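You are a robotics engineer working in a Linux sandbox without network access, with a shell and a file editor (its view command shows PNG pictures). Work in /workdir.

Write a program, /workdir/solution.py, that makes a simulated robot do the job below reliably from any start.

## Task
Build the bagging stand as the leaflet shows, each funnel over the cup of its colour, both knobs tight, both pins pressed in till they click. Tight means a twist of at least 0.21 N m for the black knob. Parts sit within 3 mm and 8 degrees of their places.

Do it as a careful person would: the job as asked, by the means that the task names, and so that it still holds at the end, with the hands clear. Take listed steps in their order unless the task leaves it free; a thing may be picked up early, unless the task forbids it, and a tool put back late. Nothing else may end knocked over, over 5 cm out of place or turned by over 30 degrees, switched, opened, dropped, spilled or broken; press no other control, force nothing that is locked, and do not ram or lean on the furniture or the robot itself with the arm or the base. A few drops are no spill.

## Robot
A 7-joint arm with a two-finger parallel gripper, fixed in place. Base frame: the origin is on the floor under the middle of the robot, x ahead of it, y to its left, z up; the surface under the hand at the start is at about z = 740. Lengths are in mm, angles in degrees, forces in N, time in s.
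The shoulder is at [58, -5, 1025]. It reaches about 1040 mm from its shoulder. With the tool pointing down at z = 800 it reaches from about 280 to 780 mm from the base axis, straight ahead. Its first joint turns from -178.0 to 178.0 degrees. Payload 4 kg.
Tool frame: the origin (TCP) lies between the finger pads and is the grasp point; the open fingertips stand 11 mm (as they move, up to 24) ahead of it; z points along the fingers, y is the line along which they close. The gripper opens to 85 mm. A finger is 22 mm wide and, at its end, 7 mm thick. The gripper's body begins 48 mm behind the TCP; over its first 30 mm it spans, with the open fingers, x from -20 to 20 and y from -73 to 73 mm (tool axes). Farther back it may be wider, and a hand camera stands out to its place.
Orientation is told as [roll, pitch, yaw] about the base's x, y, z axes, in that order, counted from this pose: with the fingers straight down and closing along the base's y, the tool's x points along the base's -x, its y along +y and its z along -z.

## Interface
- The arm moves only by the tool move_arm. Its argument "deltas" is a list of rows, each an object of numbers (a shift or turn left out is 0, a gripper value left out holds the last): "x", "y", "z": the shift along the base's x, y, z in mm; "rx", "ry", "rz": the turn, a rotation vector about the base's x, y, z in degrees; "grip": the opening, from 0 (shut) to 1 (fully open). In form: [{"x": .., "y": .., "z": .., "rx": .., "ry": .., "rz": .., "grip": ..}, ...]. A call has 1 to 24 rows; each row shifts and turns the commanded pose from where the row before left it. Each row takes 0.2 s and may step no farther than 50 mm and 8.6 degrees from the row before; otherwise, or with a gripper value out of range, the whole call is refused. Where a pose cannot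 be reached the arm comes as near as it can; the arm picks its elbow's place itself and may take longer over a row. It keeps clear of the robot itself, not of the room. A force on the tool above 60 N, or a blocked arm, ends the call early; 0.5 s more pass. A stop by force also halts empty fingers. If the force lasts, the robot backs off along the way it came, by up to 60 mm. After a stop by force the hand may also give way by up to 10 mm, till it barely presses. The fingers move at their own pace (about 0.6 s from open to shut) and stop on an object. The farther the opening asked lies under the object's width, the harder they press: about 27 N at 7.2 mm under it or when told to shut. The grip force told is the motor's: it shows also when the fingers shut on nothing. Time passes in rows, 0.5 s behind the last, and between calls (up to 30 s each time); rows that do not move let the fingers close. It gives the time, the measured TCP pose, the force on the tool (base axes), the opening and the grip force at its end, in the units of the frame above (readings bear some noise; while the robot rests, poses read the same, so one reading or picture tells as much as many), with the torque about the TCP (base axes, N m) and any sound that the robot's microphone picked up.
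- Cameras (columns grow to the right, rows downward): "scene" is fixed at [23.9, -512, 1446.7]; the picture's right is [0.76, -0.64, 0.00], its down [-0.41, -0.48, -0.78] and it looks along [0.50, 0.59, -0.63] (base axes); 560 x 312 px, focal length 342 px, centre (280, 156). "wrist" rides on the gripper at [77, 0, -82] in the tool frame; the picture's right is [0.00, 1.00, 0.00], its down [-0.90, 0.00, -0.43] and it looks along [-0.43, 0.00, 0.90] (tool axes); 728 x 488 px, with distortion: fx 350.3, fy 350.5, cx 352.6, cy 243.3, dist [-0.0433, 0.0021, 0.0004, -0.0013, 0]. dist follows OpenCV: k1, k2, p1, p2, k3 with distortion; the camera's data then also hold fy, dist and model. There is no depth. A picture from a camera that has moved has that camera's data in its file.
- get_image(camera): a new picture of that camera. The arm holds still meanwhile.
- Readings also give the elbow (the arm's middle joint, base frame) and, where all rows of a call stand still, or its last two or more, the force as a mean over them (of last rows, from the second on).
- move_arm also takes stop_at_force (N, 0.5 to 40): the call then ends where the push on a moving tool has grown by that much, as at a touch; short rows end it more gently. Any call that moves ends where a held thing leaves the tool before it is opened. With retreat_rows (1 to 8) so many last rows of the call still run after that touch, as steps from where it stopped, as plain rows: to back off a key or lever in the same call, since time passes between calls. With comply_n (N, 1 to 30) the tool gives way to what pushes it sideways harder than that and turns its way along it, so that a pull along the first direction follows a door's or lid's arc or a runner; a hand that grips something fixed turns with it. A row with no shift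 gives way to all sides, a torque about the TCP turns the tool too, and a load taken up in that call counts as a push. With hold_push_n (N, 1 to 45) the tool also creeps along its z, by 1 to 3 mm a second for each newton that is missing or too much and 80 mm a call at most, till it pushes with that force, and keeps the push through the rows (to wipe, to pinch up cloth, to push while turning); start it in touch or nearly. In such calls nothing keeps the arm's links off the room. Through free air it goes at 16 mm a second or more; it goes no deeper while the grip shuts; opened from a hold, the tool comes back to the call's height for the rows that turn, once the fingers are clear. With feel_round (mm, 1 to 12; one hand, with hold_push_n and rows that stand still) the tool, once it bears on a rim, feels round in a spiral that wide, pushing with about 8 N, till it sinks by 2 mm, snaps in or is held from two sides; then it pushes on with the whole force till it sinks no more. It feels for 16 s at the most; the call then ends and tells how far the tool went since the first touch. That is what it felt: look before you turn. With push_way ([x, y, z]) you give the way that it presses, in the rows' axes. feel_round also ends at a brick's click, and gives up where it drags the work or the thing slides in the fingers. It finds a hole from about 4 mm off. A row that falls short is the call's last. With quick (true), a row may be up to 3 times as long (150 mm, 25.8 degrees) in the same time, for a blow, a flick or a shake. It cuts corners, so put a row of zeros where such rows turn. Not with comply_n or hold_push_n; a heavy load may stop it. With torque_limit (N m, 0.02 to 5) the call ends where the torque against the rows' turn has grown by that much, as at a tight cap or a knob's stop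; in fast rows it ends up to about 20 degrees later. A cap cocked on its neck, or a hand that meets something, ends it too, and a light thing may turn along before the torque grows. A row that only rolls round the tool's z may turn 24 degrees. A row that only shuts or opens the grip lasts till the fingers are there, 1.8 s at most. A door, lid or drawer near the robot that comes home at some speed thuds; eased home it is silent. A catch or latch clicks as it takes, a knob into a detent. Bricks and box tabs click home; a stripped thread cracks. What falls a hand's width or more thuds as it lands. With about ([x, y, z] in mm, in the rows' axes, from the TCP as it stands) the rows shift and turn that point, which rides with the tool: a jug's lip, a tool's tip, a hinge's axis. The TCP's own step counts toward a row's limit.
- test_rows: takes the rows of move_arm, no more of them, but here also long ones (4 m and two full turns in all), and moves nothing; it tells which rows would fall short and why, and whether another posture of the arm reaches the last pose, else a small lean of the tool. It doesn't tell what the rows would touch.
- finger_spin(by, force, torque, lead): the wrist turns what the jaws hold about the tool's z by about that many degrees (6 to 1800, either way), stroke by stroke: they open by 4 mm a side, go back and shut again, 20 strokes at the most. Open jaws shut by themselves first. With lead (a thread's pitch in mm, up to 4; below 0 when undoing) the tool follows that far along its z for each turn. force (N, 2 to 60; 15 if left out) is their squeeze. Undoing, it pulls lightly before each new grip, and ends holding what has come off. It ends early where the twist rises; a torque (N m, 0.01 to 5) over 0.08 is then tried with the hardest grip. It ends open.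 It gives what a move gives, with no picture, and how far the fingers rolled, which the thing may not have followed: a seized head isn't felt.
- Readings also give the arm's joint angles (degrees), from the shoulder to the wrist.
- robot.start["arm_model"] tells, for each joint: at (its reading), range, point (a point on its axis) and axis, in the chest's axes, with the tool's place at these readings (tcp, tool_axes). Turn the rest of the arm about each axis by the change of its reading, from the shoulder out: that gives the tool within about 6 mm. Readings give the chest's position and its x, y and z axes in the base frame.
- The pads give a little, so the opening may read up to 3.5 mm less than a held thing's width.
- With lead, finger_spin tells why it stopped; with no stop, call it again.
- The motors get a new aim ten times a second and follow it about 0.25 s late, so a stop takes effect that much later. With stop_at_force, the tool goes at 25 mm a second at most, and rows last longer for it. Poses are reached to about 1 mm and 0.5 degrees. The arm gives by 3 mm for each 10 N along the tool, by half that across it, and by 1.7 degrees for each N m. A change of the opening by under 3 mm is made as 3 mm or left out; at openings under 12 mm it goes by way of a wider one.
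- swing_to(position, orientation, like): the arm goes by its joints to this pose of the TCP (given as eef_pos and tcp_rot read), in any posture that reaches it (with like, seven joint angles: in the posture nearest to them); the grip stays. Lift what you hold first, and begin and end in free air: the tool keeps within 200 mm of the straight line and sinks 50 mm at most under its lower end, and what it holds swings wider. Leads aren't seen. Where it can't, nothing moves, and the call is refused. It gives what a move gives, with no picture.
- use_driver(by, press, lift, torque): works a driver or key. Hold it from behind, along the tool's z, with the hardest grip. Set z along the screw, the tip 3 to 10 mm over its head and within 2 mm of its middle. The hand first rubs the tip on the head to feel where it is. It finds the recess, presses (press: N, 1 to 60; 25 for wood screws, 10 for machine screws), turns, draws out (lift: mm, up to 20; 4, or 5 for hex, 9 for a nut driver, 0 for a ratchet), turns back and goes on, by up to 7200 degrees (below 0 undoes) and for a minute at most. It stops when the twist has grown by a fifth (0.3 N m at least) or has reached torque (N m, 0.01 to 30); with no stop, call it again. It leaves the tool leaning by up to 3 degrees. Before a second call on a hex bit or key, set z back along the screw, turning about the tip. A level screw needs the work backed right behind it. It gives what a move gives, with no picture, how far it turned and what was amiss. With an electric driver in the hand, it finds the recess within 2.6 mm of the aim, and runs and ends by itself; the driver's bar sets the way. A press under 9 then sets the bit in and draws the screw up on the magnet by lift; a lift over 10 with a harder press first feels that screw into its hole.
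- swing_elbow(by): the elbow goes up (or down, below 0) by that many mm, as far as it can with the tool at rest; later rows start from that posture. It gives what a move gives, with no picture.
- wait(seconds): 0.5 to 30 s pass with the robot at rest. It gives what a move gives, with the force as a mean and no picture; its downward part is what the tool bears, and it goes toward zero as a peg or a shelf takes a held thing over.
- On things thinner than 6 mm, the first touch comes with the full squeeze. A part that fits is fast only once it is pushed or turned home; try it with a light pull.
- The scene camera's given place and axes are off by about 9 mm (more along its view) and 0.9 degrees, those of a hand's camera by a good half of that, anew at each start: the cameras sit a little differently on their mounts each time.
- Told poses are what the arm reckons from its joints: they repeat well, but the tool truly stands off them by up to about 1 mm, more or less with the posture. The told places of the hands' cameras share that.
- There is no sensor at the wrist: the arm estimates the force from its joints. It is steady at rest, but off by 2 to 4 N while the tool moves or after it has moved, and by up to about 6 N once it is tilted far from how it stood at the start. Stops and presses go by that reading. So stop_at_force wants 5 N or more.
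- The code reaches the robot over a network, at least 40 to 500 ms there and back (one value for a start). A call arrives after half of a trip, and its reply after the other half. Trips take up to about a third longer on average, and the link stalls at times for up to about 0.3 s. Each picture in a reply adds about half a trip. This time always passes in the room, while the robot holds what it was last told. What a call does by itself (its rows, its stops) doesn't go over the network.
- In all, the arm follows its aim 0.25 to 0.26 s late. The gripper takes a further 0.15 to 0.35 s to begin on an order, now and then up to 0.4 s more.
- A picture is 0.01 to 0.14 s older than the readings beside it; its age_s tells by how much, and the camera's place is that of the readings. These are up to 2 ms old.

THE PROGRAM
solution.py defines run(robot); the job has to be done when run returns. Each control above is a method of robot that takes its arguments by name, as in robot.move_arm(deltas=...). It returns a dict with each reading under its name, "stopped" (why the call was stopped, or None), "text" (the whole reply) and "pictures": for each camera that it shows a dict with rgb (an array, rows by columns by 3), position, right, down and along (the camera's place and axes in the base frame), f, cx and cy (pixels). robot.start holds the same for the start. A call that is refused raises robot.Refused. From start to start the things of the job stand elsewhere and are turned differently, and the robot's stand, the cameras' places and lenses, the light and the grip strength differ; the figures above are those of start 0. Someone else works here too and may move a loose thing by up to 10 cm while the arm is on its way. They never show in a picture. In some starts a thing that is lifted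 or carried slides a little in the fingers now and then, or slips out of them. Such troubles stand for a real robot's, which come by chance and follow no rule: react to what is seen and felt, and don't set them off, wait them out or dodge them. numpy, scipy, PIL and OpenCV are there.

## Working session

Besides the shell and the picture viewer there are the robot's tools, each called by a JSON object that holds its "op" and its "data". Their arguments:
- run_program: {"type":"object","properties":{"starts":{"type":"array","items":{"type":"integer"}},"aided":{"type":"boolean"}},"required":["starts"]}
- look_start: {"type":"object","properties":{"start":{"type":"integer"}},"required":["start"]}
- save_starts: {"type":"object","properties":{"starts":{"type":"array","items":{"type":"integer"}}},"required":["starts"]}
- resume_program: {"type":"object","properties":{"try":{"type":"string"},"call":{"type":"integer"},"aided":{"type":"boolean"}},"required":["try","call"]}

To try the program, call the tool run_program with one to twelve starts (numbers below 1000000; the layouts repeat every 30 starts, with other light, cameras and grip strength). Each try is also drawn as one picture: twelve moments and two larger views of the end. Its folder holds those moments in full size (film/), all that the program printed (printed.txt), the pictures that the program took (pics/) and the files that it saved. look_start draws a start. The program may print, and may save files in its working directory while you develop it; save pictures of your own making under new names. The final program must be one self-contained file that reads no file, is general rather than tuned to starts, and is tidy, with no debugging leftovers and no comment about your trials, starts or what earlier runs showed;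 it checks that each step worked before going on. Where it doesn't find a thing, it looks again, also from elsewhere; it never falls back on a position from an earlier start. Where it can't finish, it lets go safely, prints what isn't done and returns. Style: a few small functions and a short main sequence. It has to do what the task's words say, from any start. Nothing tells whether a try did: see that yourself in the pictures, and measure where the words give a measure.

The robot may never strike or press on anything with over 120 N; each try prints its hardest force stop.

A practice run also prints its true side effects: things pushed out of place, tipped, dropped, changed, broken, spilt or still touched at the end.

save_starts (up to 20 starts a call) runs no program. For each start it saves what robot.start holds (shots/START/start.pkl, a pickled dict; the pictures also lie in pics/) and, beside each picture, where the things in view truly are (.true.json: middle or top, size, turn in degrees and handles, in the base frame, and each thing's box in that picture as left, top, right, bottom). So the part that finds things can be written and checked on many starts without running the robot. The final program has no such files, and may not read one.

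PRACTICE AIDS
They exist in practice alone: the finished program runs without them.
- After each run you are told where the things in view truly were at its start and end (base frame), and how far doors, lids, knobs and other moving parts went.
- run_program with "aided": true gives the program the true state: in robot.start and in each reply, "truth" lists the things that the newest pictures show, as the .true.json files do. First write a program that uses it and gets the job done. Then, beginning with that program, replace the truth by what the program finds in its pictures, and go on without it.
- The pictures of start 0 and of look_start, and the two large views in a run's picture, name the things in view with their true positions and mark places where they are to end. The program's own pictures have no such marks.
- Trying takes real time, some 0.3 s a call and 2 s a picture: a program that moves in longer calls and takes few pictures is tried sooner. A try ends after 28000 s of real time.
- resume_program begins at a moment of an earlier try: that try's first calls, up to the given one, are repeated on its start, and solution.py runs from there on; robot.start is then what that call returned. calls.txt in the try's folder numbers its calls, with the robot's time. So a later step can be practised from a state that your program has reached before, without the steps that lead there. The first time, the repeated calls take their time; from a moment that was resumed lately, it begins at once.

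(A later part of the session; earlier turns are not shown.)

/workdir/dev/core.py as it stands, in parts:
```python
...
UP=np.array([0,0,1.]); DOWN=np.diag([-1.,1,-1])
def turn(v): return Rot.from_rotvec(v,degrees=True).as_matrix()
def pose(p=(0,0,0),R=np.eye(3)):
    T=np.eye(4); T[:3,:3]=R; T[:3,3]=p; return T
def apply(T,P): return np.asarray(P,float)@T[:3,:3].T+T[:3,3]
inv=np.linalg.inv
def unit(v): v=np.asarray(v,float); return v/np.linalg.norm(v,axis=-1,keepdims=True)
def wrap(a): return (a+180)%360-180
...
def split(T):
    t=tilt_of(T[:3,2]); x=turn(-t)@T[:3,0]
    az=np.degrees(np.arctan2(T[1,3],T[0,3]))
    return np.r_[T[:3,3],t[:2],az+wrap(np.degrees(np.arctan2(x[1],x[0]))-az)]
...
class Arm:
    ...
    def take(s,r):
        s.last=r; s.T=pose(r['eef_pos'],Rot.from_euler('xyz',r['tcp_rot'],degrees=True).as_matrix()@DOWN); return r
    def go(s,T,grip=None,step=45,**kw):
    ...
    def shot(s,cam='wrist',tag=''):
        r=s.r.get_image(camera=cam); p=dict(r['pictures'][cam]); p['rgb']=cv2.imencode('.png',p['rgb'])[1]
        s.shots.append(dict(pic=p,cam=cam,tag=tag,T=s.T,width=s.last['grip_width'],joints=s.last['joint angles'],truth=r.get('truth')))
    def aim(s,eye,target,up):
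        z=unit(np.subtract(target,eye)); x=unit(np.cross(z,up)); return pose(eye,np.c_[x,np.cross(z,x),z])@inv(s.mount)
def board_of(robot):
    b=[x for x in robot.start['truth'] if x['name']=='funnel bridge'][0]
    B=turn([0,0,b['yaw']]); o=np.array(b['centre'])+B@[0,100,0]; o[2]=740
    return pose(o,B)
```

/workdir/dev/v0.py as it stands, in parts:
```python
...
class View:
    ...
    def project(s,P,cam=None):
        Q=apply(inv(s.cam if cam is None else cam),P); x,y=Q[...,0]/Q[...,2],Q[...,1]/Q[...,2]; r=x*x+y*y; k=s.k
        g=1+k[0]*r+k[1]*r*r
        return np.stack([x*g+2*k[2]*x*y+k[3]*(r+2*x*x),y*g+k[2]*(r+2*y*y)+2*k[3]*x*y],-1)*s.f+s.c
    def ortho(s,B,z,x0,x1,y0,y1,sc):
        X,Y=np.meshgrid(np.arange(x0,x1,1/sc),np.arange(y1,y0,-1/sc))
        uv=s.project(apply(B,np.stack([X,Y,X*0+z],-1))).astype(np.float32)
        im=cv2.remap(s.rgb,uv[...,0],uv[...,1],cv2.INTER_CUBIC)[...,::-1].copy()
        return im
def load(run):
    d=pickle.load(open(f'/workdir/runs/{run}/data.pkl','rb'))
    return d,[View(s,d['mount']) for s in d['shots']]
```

View /tmp/a.png

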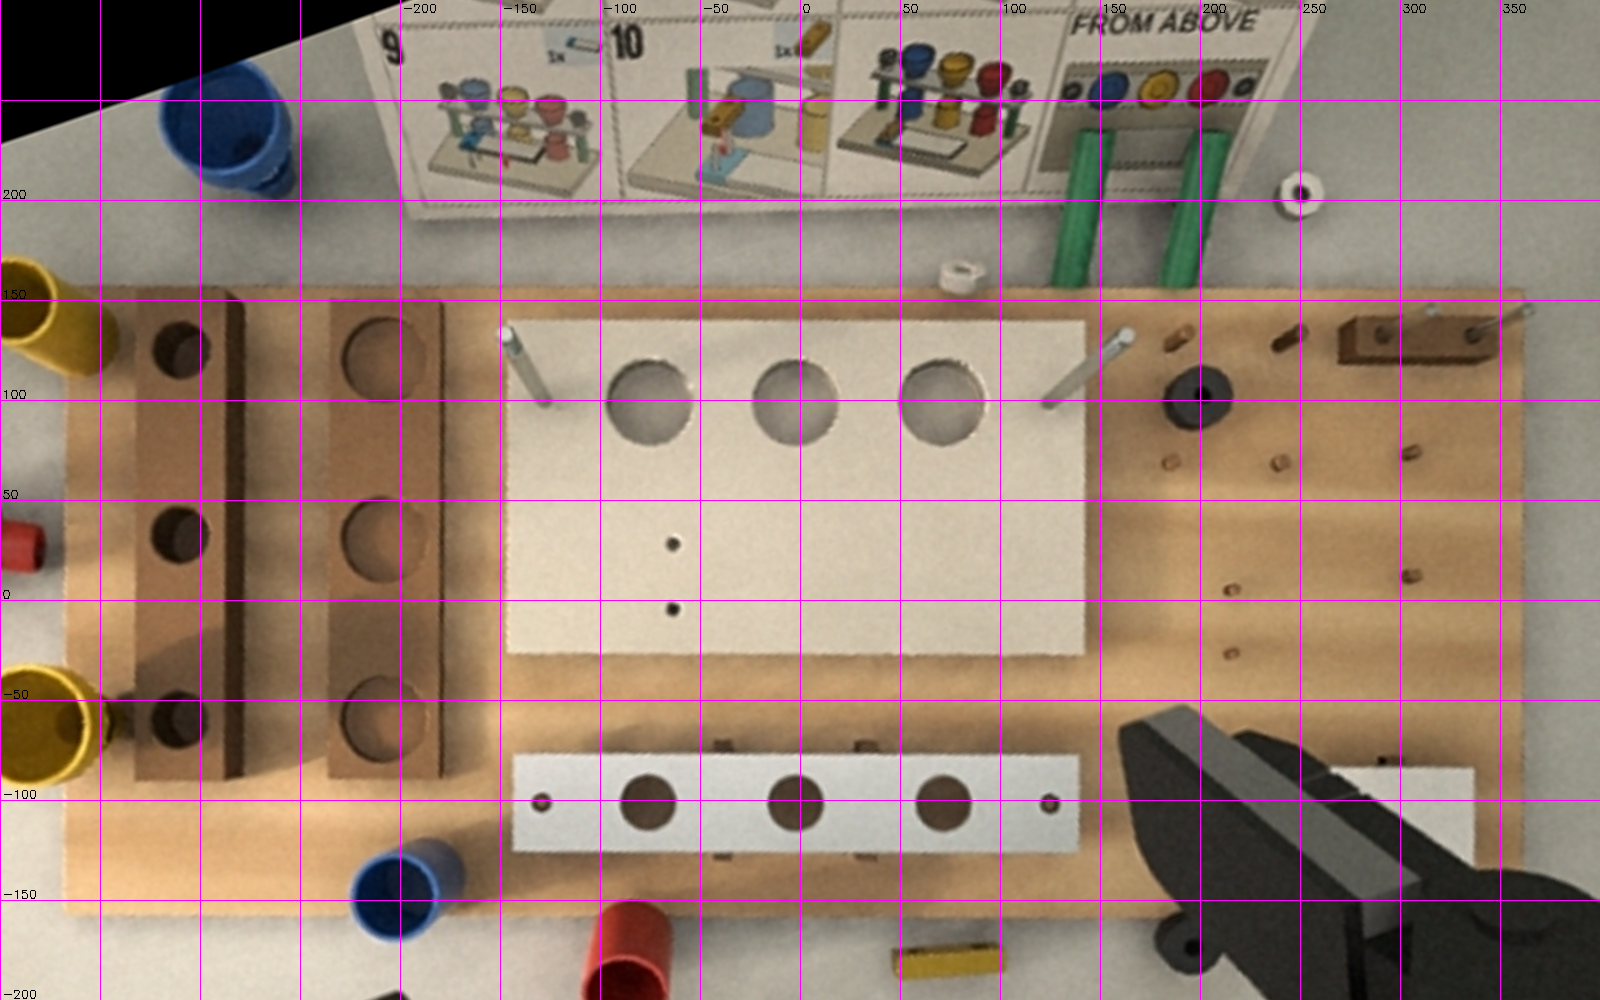

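```bash
cd /workdir
cat > dev/meas.py <<'E'
import sys; sys.path.insert(0,'/workdir/dev')
from v0 import *
def circle(c,r,n=24):
    a=np.linspace(0,2*np.pi,n,endpoint=False); u=np.c_[np.cos(a),np.sin(a),0*a]
    return np.hstack([np.array(c)+r*u,np.cross(UP,u)])
def line(a,b,n=12):
    a,b=np.array(a,float),np.array(b,float); t=(np.arange(n)+.5)[:,None]/n
    return np.hstack([a+t*(b-a),np.tile(unit(b-a),(n,1))])
def rect(x0,x1,y0,y1,z,n=12):
    c=[(x0,y0,z),(x1,y0,z),(x1,y1,z),(x0,y1,z)]
    return np.vstack([line(c[i],c[(i+1)%4],n) for i in range(4)])
def search(v,uv,n,R):
    s=np.arange(-R-1,R+1.01,.5); Q=(uv[:,None]+s[None,:,None]*n[:,None]).astype(np.float32)
    I=cv2.remap(v.img,Q[...,0],Q[...,1],cv2.INTER_LINEAR)
    g=np.linalg.norm(I[:,2:]-I[:,:-2],axis=2); s=s[1:-1]
    pk=(g[:,1:-1]>=g[:,2:])&(g[:,1:-1]>g[:,:-2])
    sc=g[:,1:-1]*pk*np.exp(-.5*(s[1:-1]/(R*.7))**2); i=sc.argmax(1)+1; r=np.arange(len(i))
    a,b,c=g[r,i-1],g[r,i],g[r,i+1]
    off=s[i]+.25*(a-c)/np.minimum(a-2*b+c,-1e-6)
    h,w=v.img.shape[:2]
    ok=(sc.max(1)>0)&(uv[:,0]>5)&(uv[:,0]<w-5)&(uv[:,1]>5)&(uv[:,1]<h-5)
    return np.where(ok,off,0),b*ok
def free(v,uv):
    x,y=uv.T
    return (y<300)|((x>245)&(x<455)&(y<470)&(v.width>80))
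def fit(V,fn,x,radii,prior,mask=free):
    x=np.array(x,float); x0=x.copy()
    for R in radii:
        def proj(x):
            out=[]
            for v in V:
                E,cam=fn(v,x); out.append((v.project(E[:,:3],cam),v.project(E[:,:3]+.01*E[:,3:],cam)))
            return out
        P=proj(x); N=[];O=[];Wt=[]
        for v,(uv,uv2) in zip(V,P):
            t=unit(uv2-uv+1e-12); n=np.c_[-t[:,1],t[:,0]]; o,g=search(v,uv,n,R)
            N.append(n);O.append(o);Wt.append(np.clip((g-2)/8,0,1)*mask(v,uv))
        N,O,Wt=map(np.concatenate,(N,O,Wt)); uv=np.vstack([p[0] for p in P])
        J=np.stack([((np.vstack([p[0] for p in proj(x+e*.01)])-uv)*N).sum(1)/.01 for e in np.eye(len(x))],1)
        d=np.zeros(len(x)); L=np.diag(1/np.array(prior,float)**2)*.1
        for _ in range(4):
            r=O-J@d; w=Wt/(1+(r/(R*.25))**2)
            d=np.linalg.solve(J.T@(w[:,None]*J)+L,J.T@(w*O)+L@(x0-x))
        x+=d
    return x,np.median(abs(r[Wt>.5])),(Wt>.5).sum()
def six(x): return pose(x[:3],turn(x[3:6]))
def draw(v,E,cam,sc=2,box=None):
    im=cv2.resize(v.rgb[...,::-1],None,fx=sc,fy=sc,interpolation=cv2.INTER_CUBIC)
    for u in (v.project(E[:,:3],cam)+.5)*sc-.5:
        if abs(u).max()<9000: cv2.circle(im,tuple(np.round(u*16).astype(int)),16,(255,0,255),-1,cv2.LINE_AA,4)
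    return im if box is None else im[box[1]*sc:box[3]*sc,box[0]*sc:box[2]*sc]
E
cat > /tmp/t.py <<'E'
import sys; sys.path.insert(0,'/workdir/dev')
from meas import *
names='zb rr xr yr px py0 py1 pr bh bhr rodx rodr bw bd zt yb'.split()
g0=[23,21.5,72,100,-60,-2,30,3.5,72,13.5,124,4.8,142,82,29,55]
def model(g):
    zb,rr,xr,yr,px,py0,py1,pr,bh,bhr,rodx,rodr,bw,bd,zt,yb=g
    return np.vstack([rect(-bw,bw,yb-bd,yb+bd,zb),rect(-138,138,-124,-76,zt)]+[circle((k*xr,yr,zb),rr) for k in(-1,0,1)]+[circle((px,y,zb),pr,12) for y in(py0,py1)]
      +[circle((k*bh,-100,zt),bhr) for k in(-1,0,1)]+[circle((k*rodx,-100,zt),rodr,12) for k in(-1,1)])
for run in ('006_start18','007_start23'):
    d,V=load(run); B=d['B']; V=[v for v in V if v.tag in('survey','cal','holes','left','rods','grip')]
    def fn(v,x,g=None):
        E=model(x[12:] if g is None else g); T=B@six(x[6:12]); return np.c_[apply(T,E[:,:3]),E[:,3:]@T[:3,:3].T],v.told@six(x[:6])
    pr=[5,5,5,.5,.5,.5,1,1,.3,.05,.05,.3]
    x,m,n=fit(V,lambda v,x:fn(v,x,g0),np.zeros(12),[16,12,8,6,4,3],pr); print(x,m,n)
    x,m,n=fit(V,fn,np.r_[x,g0],[3,3,2,2,2],pr+[2]*14+[.02,2]); print(x[:12],m,n); print(dict(zip(names,x[12:].round(2).tolist())))
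    pickle.dump((six(x[:6]),B@six(x[6:12])),open(f'runs/{run}/cal.pkl','wb'))
    for v in V:
        y,m,n=fit([v],lambda v,y:fn(v,np.r_[x[:6],x[6:9]+y,x[9:]]),np.zeros(3),[2,2],[3,3,3]); print('   ',v.tag,y,round(m,2),n)
E
python3 /tmp/t.py
```

```text
[ 1.57  3.27 -6.25  0.21 -0.   -0.09 -1.17 -1.46 -0.7   0.24 -0.09  0.04] 0.6529045890502532 1580
[ 1.4   3.61 -6.89  0.22  0.01 -0.11 -1.21 -1.52 -0.28  0.09 -0.07  0.03] 0.23213988311360056 1622
{'zb': 24.45, 'rr': 21.19, 'xr': 72.07, 'yr': 96.96, 'px': -60.12, 'py0': -4.83, 'py1': 27.16, 'pr': 3.18, 'bh': 71.98, 'bhr': 13.72, 'rodx': 124.04, 'rodr': 4.72, 'bw': 142.22, 'bd': 82.19, 'zt': 29.0, 'yb': 55.33}
    survey [-0.11 -0.13  0.19] 0.13 212
    survey [ 0.09 -0.26 -0.13] 0.11 69
    survey [0.87 0.34 0.13] 0.24 218
    survey [-0.    0.06  0.  ] 0.28 8
    survey [-0.92  0.79 -0.56] 0.18 75
    survey [-0.21 -0.13 -0.26] 0.16 172
    survey [-0.11 -0.1   0.2 ] 0.11 274
    cal [-0.03  0.07  0.14] 0.27 180
    cal [ 0.03  0.02 -0.11] 0.17 182
    cal [-0.06 -0.08 -0.13] 0.25 231
[ 4.21  2.15 -1.07  0.61 -0.1  -0.36  0.8  -0.98 -1.04  1.16  0.3   0.06] 0.7111879895005797 1947
[ 3.37  0.75 -1.16  0.27  0.12 -0.31  1.26  1.12  0.46  0.52  0.02  0.03] 0.27675519555230244 2117
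{'zb': 23.36, 'rr': 21.2, 'xr': 71.81, 'yr': 96.72, 'px': -59.99, 'py0': -5.07, 'py1': 26.89, 'pr': 3.16, 'bh': 71.91, 'bhr': 13.69, 'rodx': 123.83, 'rodr': 4.69, 'bw': 142.21, 'bd': 82.16, 'zt': 29.01, 'yb': 55.16}
    cal [-0.66 -0.32 -0.04] 0.35 177
    cal [-0.23  0.25  0.27] 0.22 181
    cal [-1.04  0.61  0.1 ] 0.29 225
    cal [ 0.19 -0.03  0.32] 0.16 175
    left [ 0.12  0.19 -0.43] 0.32 89
    holes [ 0.07 -0.18  0.14] 0.22 100
    rods [ 0.39  0.05 -0.03] 0.24 127
    rods [ 0.23 -0.08  0.18] 0.21 108
    grip [ 0.1   0.02 -0.1 ] 0.11 222
    grip [ 0.06 -0.06 -0.06] 0.11 144
    grip [ 0.04 -0.03 -0.06] 0.11 144
    grip [ 0.05 -0.05 -0.04] 0.11 144
    grip [ 0.05 -0.05 -0.01] 0.11 144
    grip [ 0.06 -0.06 -0.04] 0.1 144
```

```bash
cd /workdir
cat >> dev/core.py <<'E'
SHOULDER=np.array([60,0,1024.9]); L1,L2,L3=420.8,314.4,309.5
LIMITS=np.array([175,126,175,145,175,117,175])
def zyz(M):
    return np.degrees(np.stack([np.arctan2(M[...,1,2],M[...,0,2]),np.arccos(np.clip(M[...,2,2],-1,1)),np.arctan2(M[...,2,1],-M[...,2,0])],-1))
def posture(T):
    w=T[:3,3]-L3*T[:3,2]-SHOULDER; D=np.linalg.norm(w); u=w/D
    if D>L1+L2-8: return None,np.inf
    q4=np.degrees(np.arccos((D*D-L1*L1-L2*L2)/(2*L1*L2))); lift=np.degrees(np.arccos((D*D+L1*L1-L2*L2)/(2*L1*D)))
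    side=unit(np.cross(UP,u)); best=(None,np.inf)
    for sw in (0,10,-10,20,-20,30,-30):
        y=turn(u*sw)@side; z=turn(-y*lift)@u; A=np.c_[np.cross(y,z),y,z]
        a=zyz(A); b=zyz((A@turn([0,q4,0])).T@T[:3,:3]@np.diag([-1,-1,1]))
        for bb in (b,wrap(b*[1,-1,1]+[180,0,180])):
            q=np.array([a[0],a[1],-a[2],q4,-bb[0],bb[1],-bb[2]]); room=LIMITS-abs(q)
            if room.min()<4: continue
            c=abs(sw)/10+np.maximum(0,25-room).sum()/5+max(0,25-abs(q[5]))/4+abs(q[4])/60+max(0,abs(q[2])-60)/5
            if c<best[1]: best=(q,c)
    return best
def swing(a,T):
    q,c=posture(T)
    if q is None: print('unreachable',T[:3,3].round()); return False
    try: r=a.take(a.r.swing_to(position=list(map(float,T[:3,3])),orientation=list(map(float,Rot.from_matrix(T[:3,:3]@DOWN).as_euler('xyz',degrees=True))),like=list(map(float,q))))
    except a.r.Refused as e: print('refused',str(e)[:150]); return False
    a.log.append((q.round(),r['joint angles'],r['time_s'],(a.T[:3,3]-T[:3,3]).round(1),r['stopped'])); return True
Arm.log=[]
E
cat dev/core.py > solution.py; cat >> solution.py <<'E'
def run(robot):
    t0=time.time()
    a=Arm(robot); B=board_of(robot); W=lambda p:apply(B,p); ey=B[:3,1]; ex=B[:3,0]
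    def v(eye,tg,up,tag):
        if swing(a,a.aim(W(eye),W(tg),B[:3,:3]@np.array(up,float))): a.shot(tag=tag)
    v([0,0,420],[0,0,0],[0,1,0],'cal')
    for eye,tg,up in [([-120,0,260],[-40,20,20],[-1,.3,0]),([120,0,260],[40,20,20],[1,.3,0]),([0,100,280],[0,0,20],[0,1,0]),([0,-60,260],[0,-20,20],[0,1,0])]:
        v(eye,tg,up,'cal')
    v([0,-100,200],[0,30,90],[0,1,1],'rods')
    v([124,-30,185],[124,97,115],[0,1,1],'rods')
    v([260,40,260],[260,20,0],[0,1,0],'right')
    v([310,30,160],[310,130,40],[0,1,0],'pins')
    v([260,-20,170],[260,-70,20],[0,1,0],'pad')
    v([140,-20,170],[220,-90,20],[-1,1,0],'pad')
    v([100,-20,170],[60,-100,20],[1,1,0],'bridge')
    v([200,60,160],[200,60,0],[0,1,0],'washer')
    v([300,-40,160],[295,-36,0],[0,1,0],'keeper')
    v([300,-120,160],[300,-171,0],[0,1,0],'knob')
    v([200,100,210],[166,169,60],[0,1,0],'tube')
    v([0,0,300],[0,0,0],[0,1,0],'cal')
    v([-250,0,260],[-250,0,0],[0,1,0],'left')
    v([-230,-60,170],[-360,-118,40],[-1,0,0],'funnel')
    v([0,0,420],[0,0,0],[0,1,0],'cal')
    sc=robot.start['pictures']['scene']; al=np.array(sc['along']); rt=np.array(sc['right']); dn=np.array(sc['down'])
    p=np.array(sc['position'])+al*330
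    for z,x in [(-rt,-dn),(-rt,-al),(-dn,rt),(dn,rt),(dn,al),(dn,-al),(rt,-dn),(rt,al)]:
        T=pose(p+z*70,np.c_[x,np.cross(z,x),z]); q,c=posture(T); print(c,end=' ')
        if c<20 and swing(a,T):
            for g in (.66,.07,1):
                a.go(a.T,grip=g); a.shot('scene','self')
    pickle.dump(dict(shots=a.shots,B=B,mount=a.mount,log=a.log),open('data.pkl','wb'))
    print(round(time.time()-t0))
E
```

```text
(no output)
```

{"op": "run_program", "data": {"starts": [0], "aided": true}}

```text
start 0: the program ran to its end; ended at 110 s after 49 calls; force stops 0; side effects: none; picture: runs/008_start0/film.png
truly, at the start (base frame, mm): funnel bridge middle [360.0, 130.0, 765.0], turned -90.0 degrees; blue catch cup middle [490.0, 335.0, 777.0], turned -90.0 degrees; blue stand funnel middle [563.0, 393.0, 780.0], turned -172.0 degrees; yellow catch cup middle [664.0, 466.0, 766.0], turned 96.0 degrees; yellow stand funnel middle [342.0, 490.0, 779.0], turned -107.0 degrees; red catch cup middle [333.0, 374.0, 775.0], turned -36.0 degrees; red stand funnel middle [524.0, 514.0, 770.0], turned 106.0 degrees; spacer tube middle [629.0, -36.0, 775.0], turned -55.0 degrees; thick washer middle [530.0, -60.0, 753.0], turned -90.0 degrees; spacer tube middle [633.0, 92.0, 775.0], turned -81.0 degrees; thick washer middle [681.0, -155.0, 744.0], turned 74.0 degrees; bag pad middle [350.0, -130.0, 762.0], turned -90.0 degrees; brass keeper bar middle [424.0, -165.0, 755.0], turned -27.0 degrees; black knob middle [772.0, -169.0, 749.0], turned 175.0 degrees; black knob middle [289.0, -170.0, 750.0], turned -117.0 degrees; bag pin middle [590.0, -158.0, 777.0], turned -90.0 degrees
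truly, at the end (base frame, mm): funnel bridge middle [328.0, 175.0, 765.0], turned -93.0 degrees; blue catch cup middle [400.0, 374.0, 777.0], turned -110.0 degrees; blue stand funnel middle [545.0, 427.0, 780.0], turned -175.0 degrees; yellow stand funnel middle [329.0, 536.0, 779.0], turned -110.0 degrees; red catch cup middle [314.0, 420.0, 775.0], turned -39.0 degrees; red stand funnel middle [523.0, 549.0, 770.0], turned 98.0 degrees; spacer tube middle [629.0, -36.0, 775.0], turned -55.0 degrees; thick washer middle [488.0, -23.0, 753.0], turned -93.0 degrees; thick washer middle [681.0, -155.0, 744.0], turned 74.0 degrees; bag pad middle [304.0, -84.0, 762.0], turned -93.0 degrees; brass keeper bar middle [376.0, -123.0, 755.0], turned -30.0 degrees; black knob middle [772.0, -169.0, 749.0], turned 175.0 degrees; black knob middle [99.0, -136.0, 55.0], turned -57.0 degrees
refused it found no way there; nothing moved
unreachable [383. 128. 889.]
unreachable [419. 128. 845.]
unreachable [506.   4. 843.]
unreachable [ 388. -168.  793.]
unreachable [ 274. -172.  809.]
refused it found no way there; nothing moved
inf inf inf 11.11458056831913 11.11458056831913 11.11458056831913 21.284541630197744 21.284541630197744 133
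```

```bash
cd /workdir
python3 -c "
import pickle,numpy as np
d=pickle.load(open('runs/008_start0/data.pkl','rb'))
for l,s in zip(d['log'],d['shots']):
    b=[t['centre'] for t in s['truth'] if t['name'] in('funnel bridge',)]
    print(l[0].astype(int).tolist(),np.round(l[1]).astype(int).tolist(),l[2],l[3],l[4],s['tag'],s['T'][:3,3].round(),b)
"
```

```text
[25, 19, 0, 114, -1, 34, 50] [26, 19, 1, 114, -2, 33, 51] 10.1 [-0.3  0.1 -0.2] None cal [458. 184. 909.] [[360.0, 130.0, 765.0]]
[18, 17, 0, 117, 16, 37, -104] [20, 17, 2, 117, 15, 37, -103] 18.7 [-0.1  0.6 -0.2] None cal [456.  75. 909.] [[360.0, 130.0, 765.0]]
[18, 23, 0, 100, 2, 53, -19] [16, 23, -2, 100, 3, 53, -20] 23.8 [ 0.6  0.1 -0. ] None cal [490. 128. 933.] [[360.0, 130.0, 765.0]]
[-25, 16, 0, 125, -24, 22, 46] [-25, 16, 0, 125, -24, 22, 46] 27.9 [0.  0.2 0.1] None right [ 457. -131.  897.] [[360.0, 130.0, 765.0]]
[-44, 62, 0, 138, 39, -81, 14] [-45, 62, -1, 138, 40, -80, 15] 33.9 [-0.2  0.1  0.2] None pins [ 531. -182.  796.] [[360.0, 130.0, 765.0]]
[-26, 24, 0, 131, -9, 20, 34] [-26, 24, -1, 131, -7, 19, 32] 39.8 [-0.  -0.1 -0.1] None pad [ 373. -132.  820.] [[331.0, 141.0, 765.0]]
[-5, 24, 0, 122, 15, 39, 38] [-6, 24, -1, 122, 16, 39, 37] 41.9 [-0.5 -0.1  0.3] None pad [379. -77. 844.] [[331.0, 141.0, 765.0]]
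[16, 28, 0, 117, 3, 46, -63] [16, 28, 1, 117, 2, 46, -62] 48.0 [-0.  -0.2  0. ] None bridge [371.  77. 836.] [[331.0, 141.0, 765.0]]
[11, 37, 34, 134, 64, -28, -55] [8, 35, 30, 134, 63, -25, -52] 52.5 [-0.4 -0.1  0.3] None washer [485. -72. 794.] []
[-18, 39, 0, 136, 31, -47, -19] [-20, 39, -1, 136, 31, -46, -19] 55.1 [ 0.4  0.2 -0.1] None tube [572. -47. 841.] [[331.0, 141.0, 765.0]]
[29, 7, 0, 130, 31, 24, -56] [27, 7, -2, 130, 31, 24, -55] 59.5 [0.5 0.3 0. ] None cal [426. 129. 934.] [[328.0, 175.0, 765.0]]
[58, 31, 0, 102, 36, 39, -85] [59, 30, 1, 102, 35, 38, -84] 61.8 [0.2 0.3 0.1] None left [425. 379. 894.] [[328.0, 175.0, 765.0]]
[19, 60, 0, 120, 81, -70, -26] [20, 59, 2, 120, 80, -71, -26] 68.2 [ 3.2 -0.9  4.2] None funnel [363. 405. 820.] [[328.0, 175.0, 765.0]]
[58, 6, 108, 95, 33, 81, 6] [57, 11, 115, 97, 28, 77, 14] 81.2 [-0.3 -0.2 -0. ] None self [ 161. -350. 1185.] [[328.0, 175.0, 765.0]]
[58, 6, 108, 95, 33, 81, 96] [60, 10, 117, 97, 28, 77, 103] 91.3 [0.  0.3 0.1] None self [ 161. -350. 1185.] [[328.0, 175.0, 765.0]]
[58, 6, 108, 95, 33, 81, -84] [55, 13, 115, 97, 26, 76, -74] 105.6 [-0.2  0.2  0.5] None self [ 161. -350. 1185.] [[328.0, 175.0, 765.0]]
```

View /workdir/runs/008_start0/film.png

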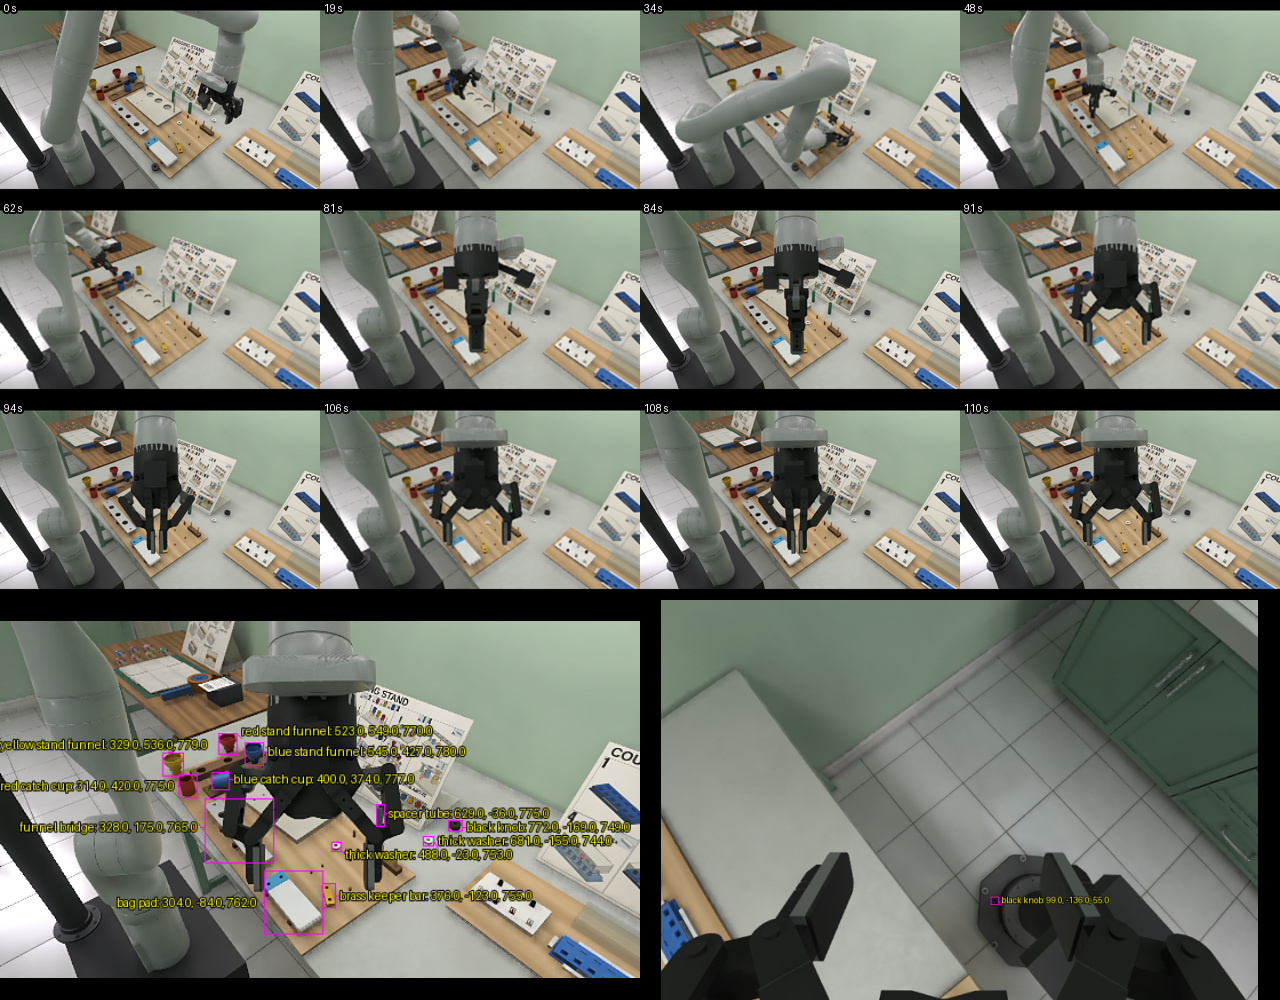

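```bash
cd /workdir; cat > /tmp/t.py <<'E'
import sys; sys.path.insert(0,'/workdir/dev')
from meas import *
d,V=load('008_start0')
S=[(v,s) for v,s in zip(V,d['shots']) if v.tag=='self']
out=[]
for i,ax in ((0,0),(3,1),(4,1),(8,1)):
    v,s=S[i]; T=s['T']
    # plane: horizontal = tool axis ax, vertical = -tool z
    e=np.eye(3); R=np.c_[e[ax],-e[2],np.cross(e[ax],-e[2])]
    sc=3.4; x0,x1=(-70,130) if ax==0 else (-10,90)
    im=v.ortho(T@pose((0,0,0),R),0,x0,x1,-40,200,sc)
    im=(255*(im/255.)**.55).astype(np.uint8)
    for x in range(x0//20*20+20,x1,20): cv2.line(im,(int((x-x0)*sc),0),(int((x-x0)*sc),2000),(255,0,255),1); cv2.putText(im,str(x),(int((x-x0)*sc)+2,12),0,.4,(0,0,255))
    for y in range(-20,200,20): cv2.line(im,(0,int((200-y)*sc)),(2000,int((200-y)*sc)),(255,0,255),1); cv2.putText(im,str(-y),(2,int((200-y)*sc)-2),0,.4,(0,0,255))
    out.append(im); print(s['width'],apply(inv(T),v.told[:3,3]))
cv2.imwrite('/tmp/a.png',np.hstack(out))
E
python3 /tmp/t.py
```

```text
56.0 [ -1.69 329.9  -69.98]
56.0 [-330.34   -0.19  -68.89]
6.8 [-330.34   -0.19  -68.89]
85.2 [329.74  -0.19 -69.82]
```

View /tmp/a.png

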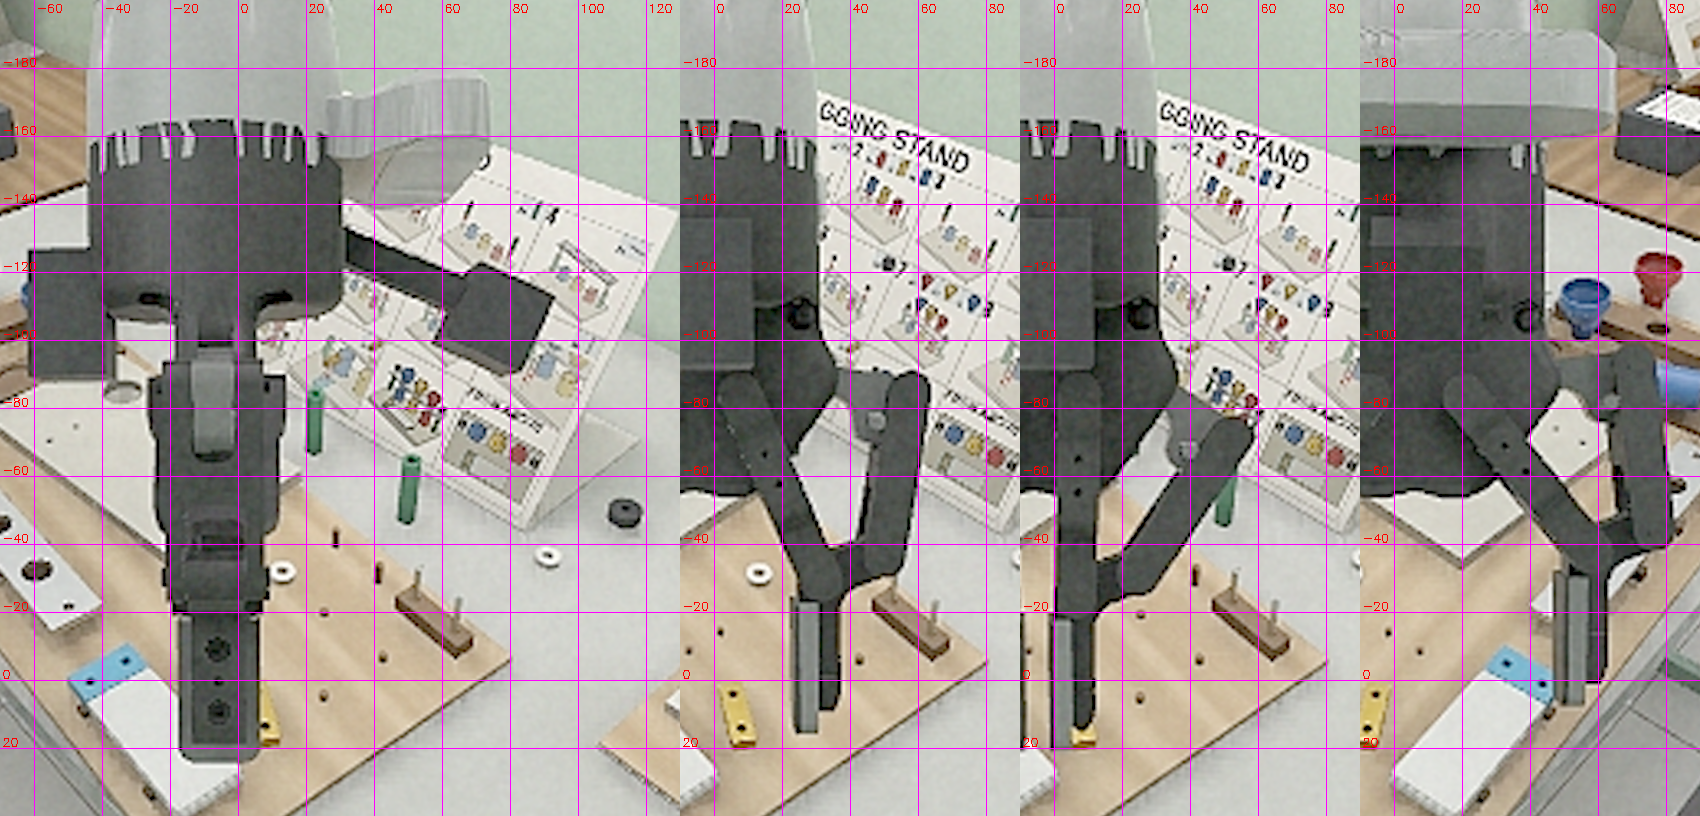

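```bash
cd /workdir
cat > /tmp/t.py <<'E'
import sys; sys.path.insert(0,'/workdir/dev')
from meas import *
d,V=load('008_start0')
def crop(i,x0,y0,w=260,h=220,sc=2):
    return cv2.resize(V[i].rgb[y0:y0+h,x0:x0+w,::-1],None,fx=sc,fy=sc,interpolation=cv2.INTER_CUBIC)
a=np.hstack([crop(4,222,110),crop(5,150,110),crop(8,170,130)])
b=np.hstack([crop(9,222,110),crop(12,222,110),crop(9,0,60)])
cv2.imwrite('/tmp/a.png',np.vstack([a,b]))
E
python3 /tmp/t.py
```

```text
(no output)
```

View /tmp/a.png

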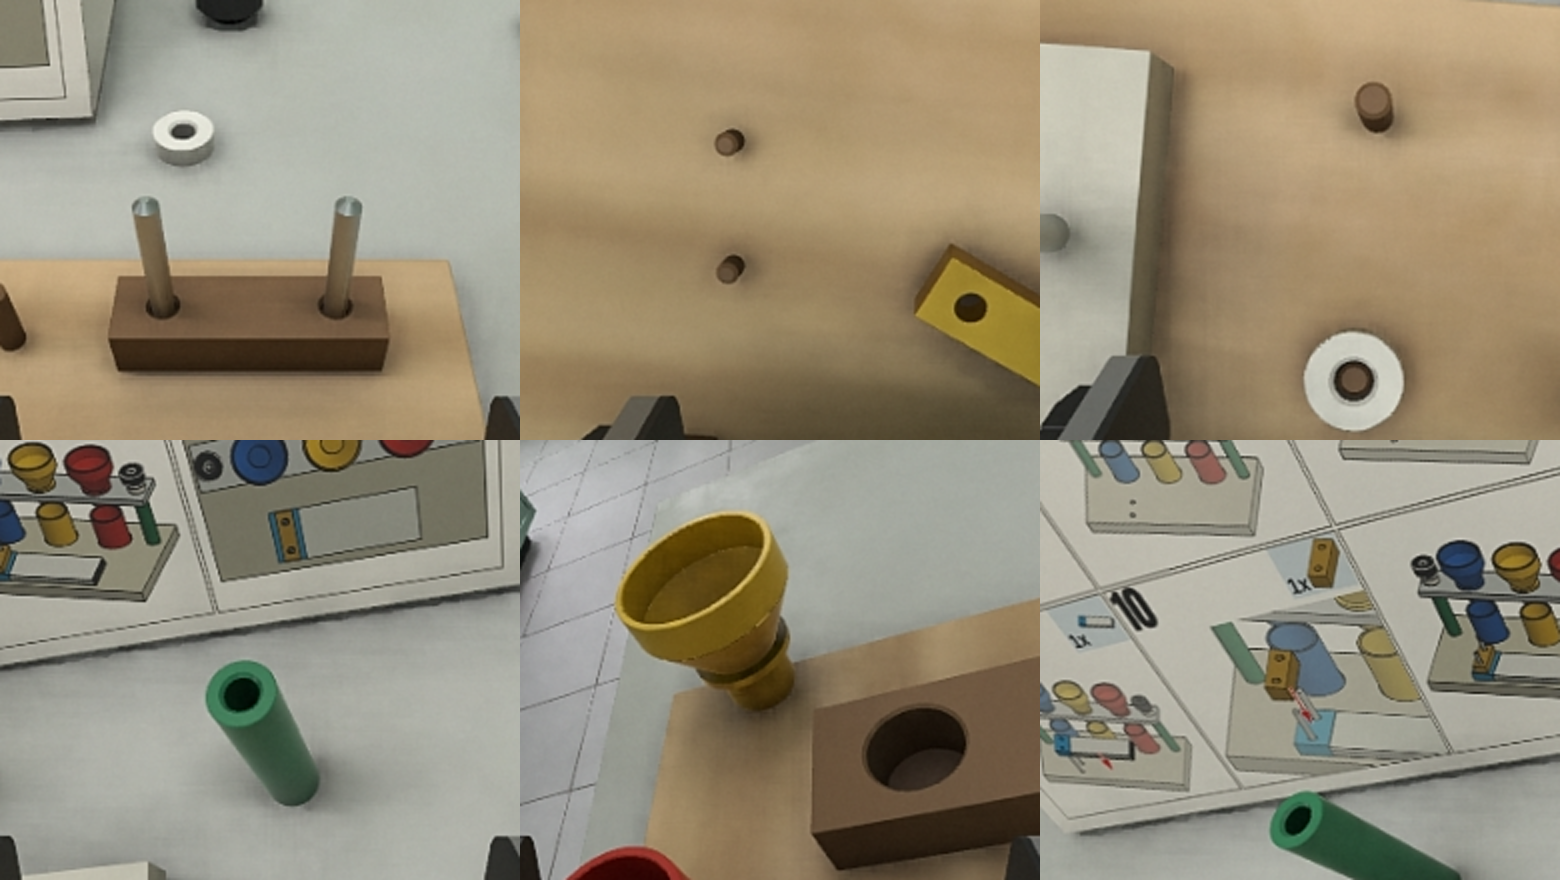

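```bash
cd /workdir
cat dev/core.py > solution.py; cat >> solution.py <<'E'
def run(robot):
    t0=time.time(); ts=0
    a=Arm(robot); B=board_of(robot); W=lambda p:apply(B,p); ey=B[:3,1]; ex=B[:3,0]
    az=np.arctan2(a.T[1,3],a.T[0,3]); u=np.array([np.cos(az),np.sin(az),0])
    a.go(pose([*a.T[:2,3],1110],a.T[:3,:3]))
    j=a.last['joint angles'][6]; n=int(abs(j)//23)+1
    a.take(robot.move_arm(deltas=[dict(rz=-j/n)]*n)); j2=a.last['joint angles'][6]
    def v(T,tag):
        nonlocal ts
        t=time.time(); ok=swing(a,T); ts+=time.time()-t
        if ok: a.shot(tag=tag)
    v(a.aim(u*500+[0,0,1300],u*500+[0,0,740],u),'over')
    for x in (-300,-100,100,300): v(a.aim(W([x,-70,385]),W([x,-150,0]),ey),'survey')
    for x in (320,110,-110,-320): v(a.aim(W([x*.95,90,390]),W([x,110,0]),ey),'survey')
    for s in (-1,1): v(a.aim(W([s*110,10,330]),W([s*20,20,20]),ex*s+ey*.2),'cal')
    pickle.dump(dict(shots=a.shots,B=B,mount=a.mount,log=a.log),open('data.pkl','wb'))
    print(round(time.time()-t0),round(ts),j,j2)
E
```

```text
(no output)
```

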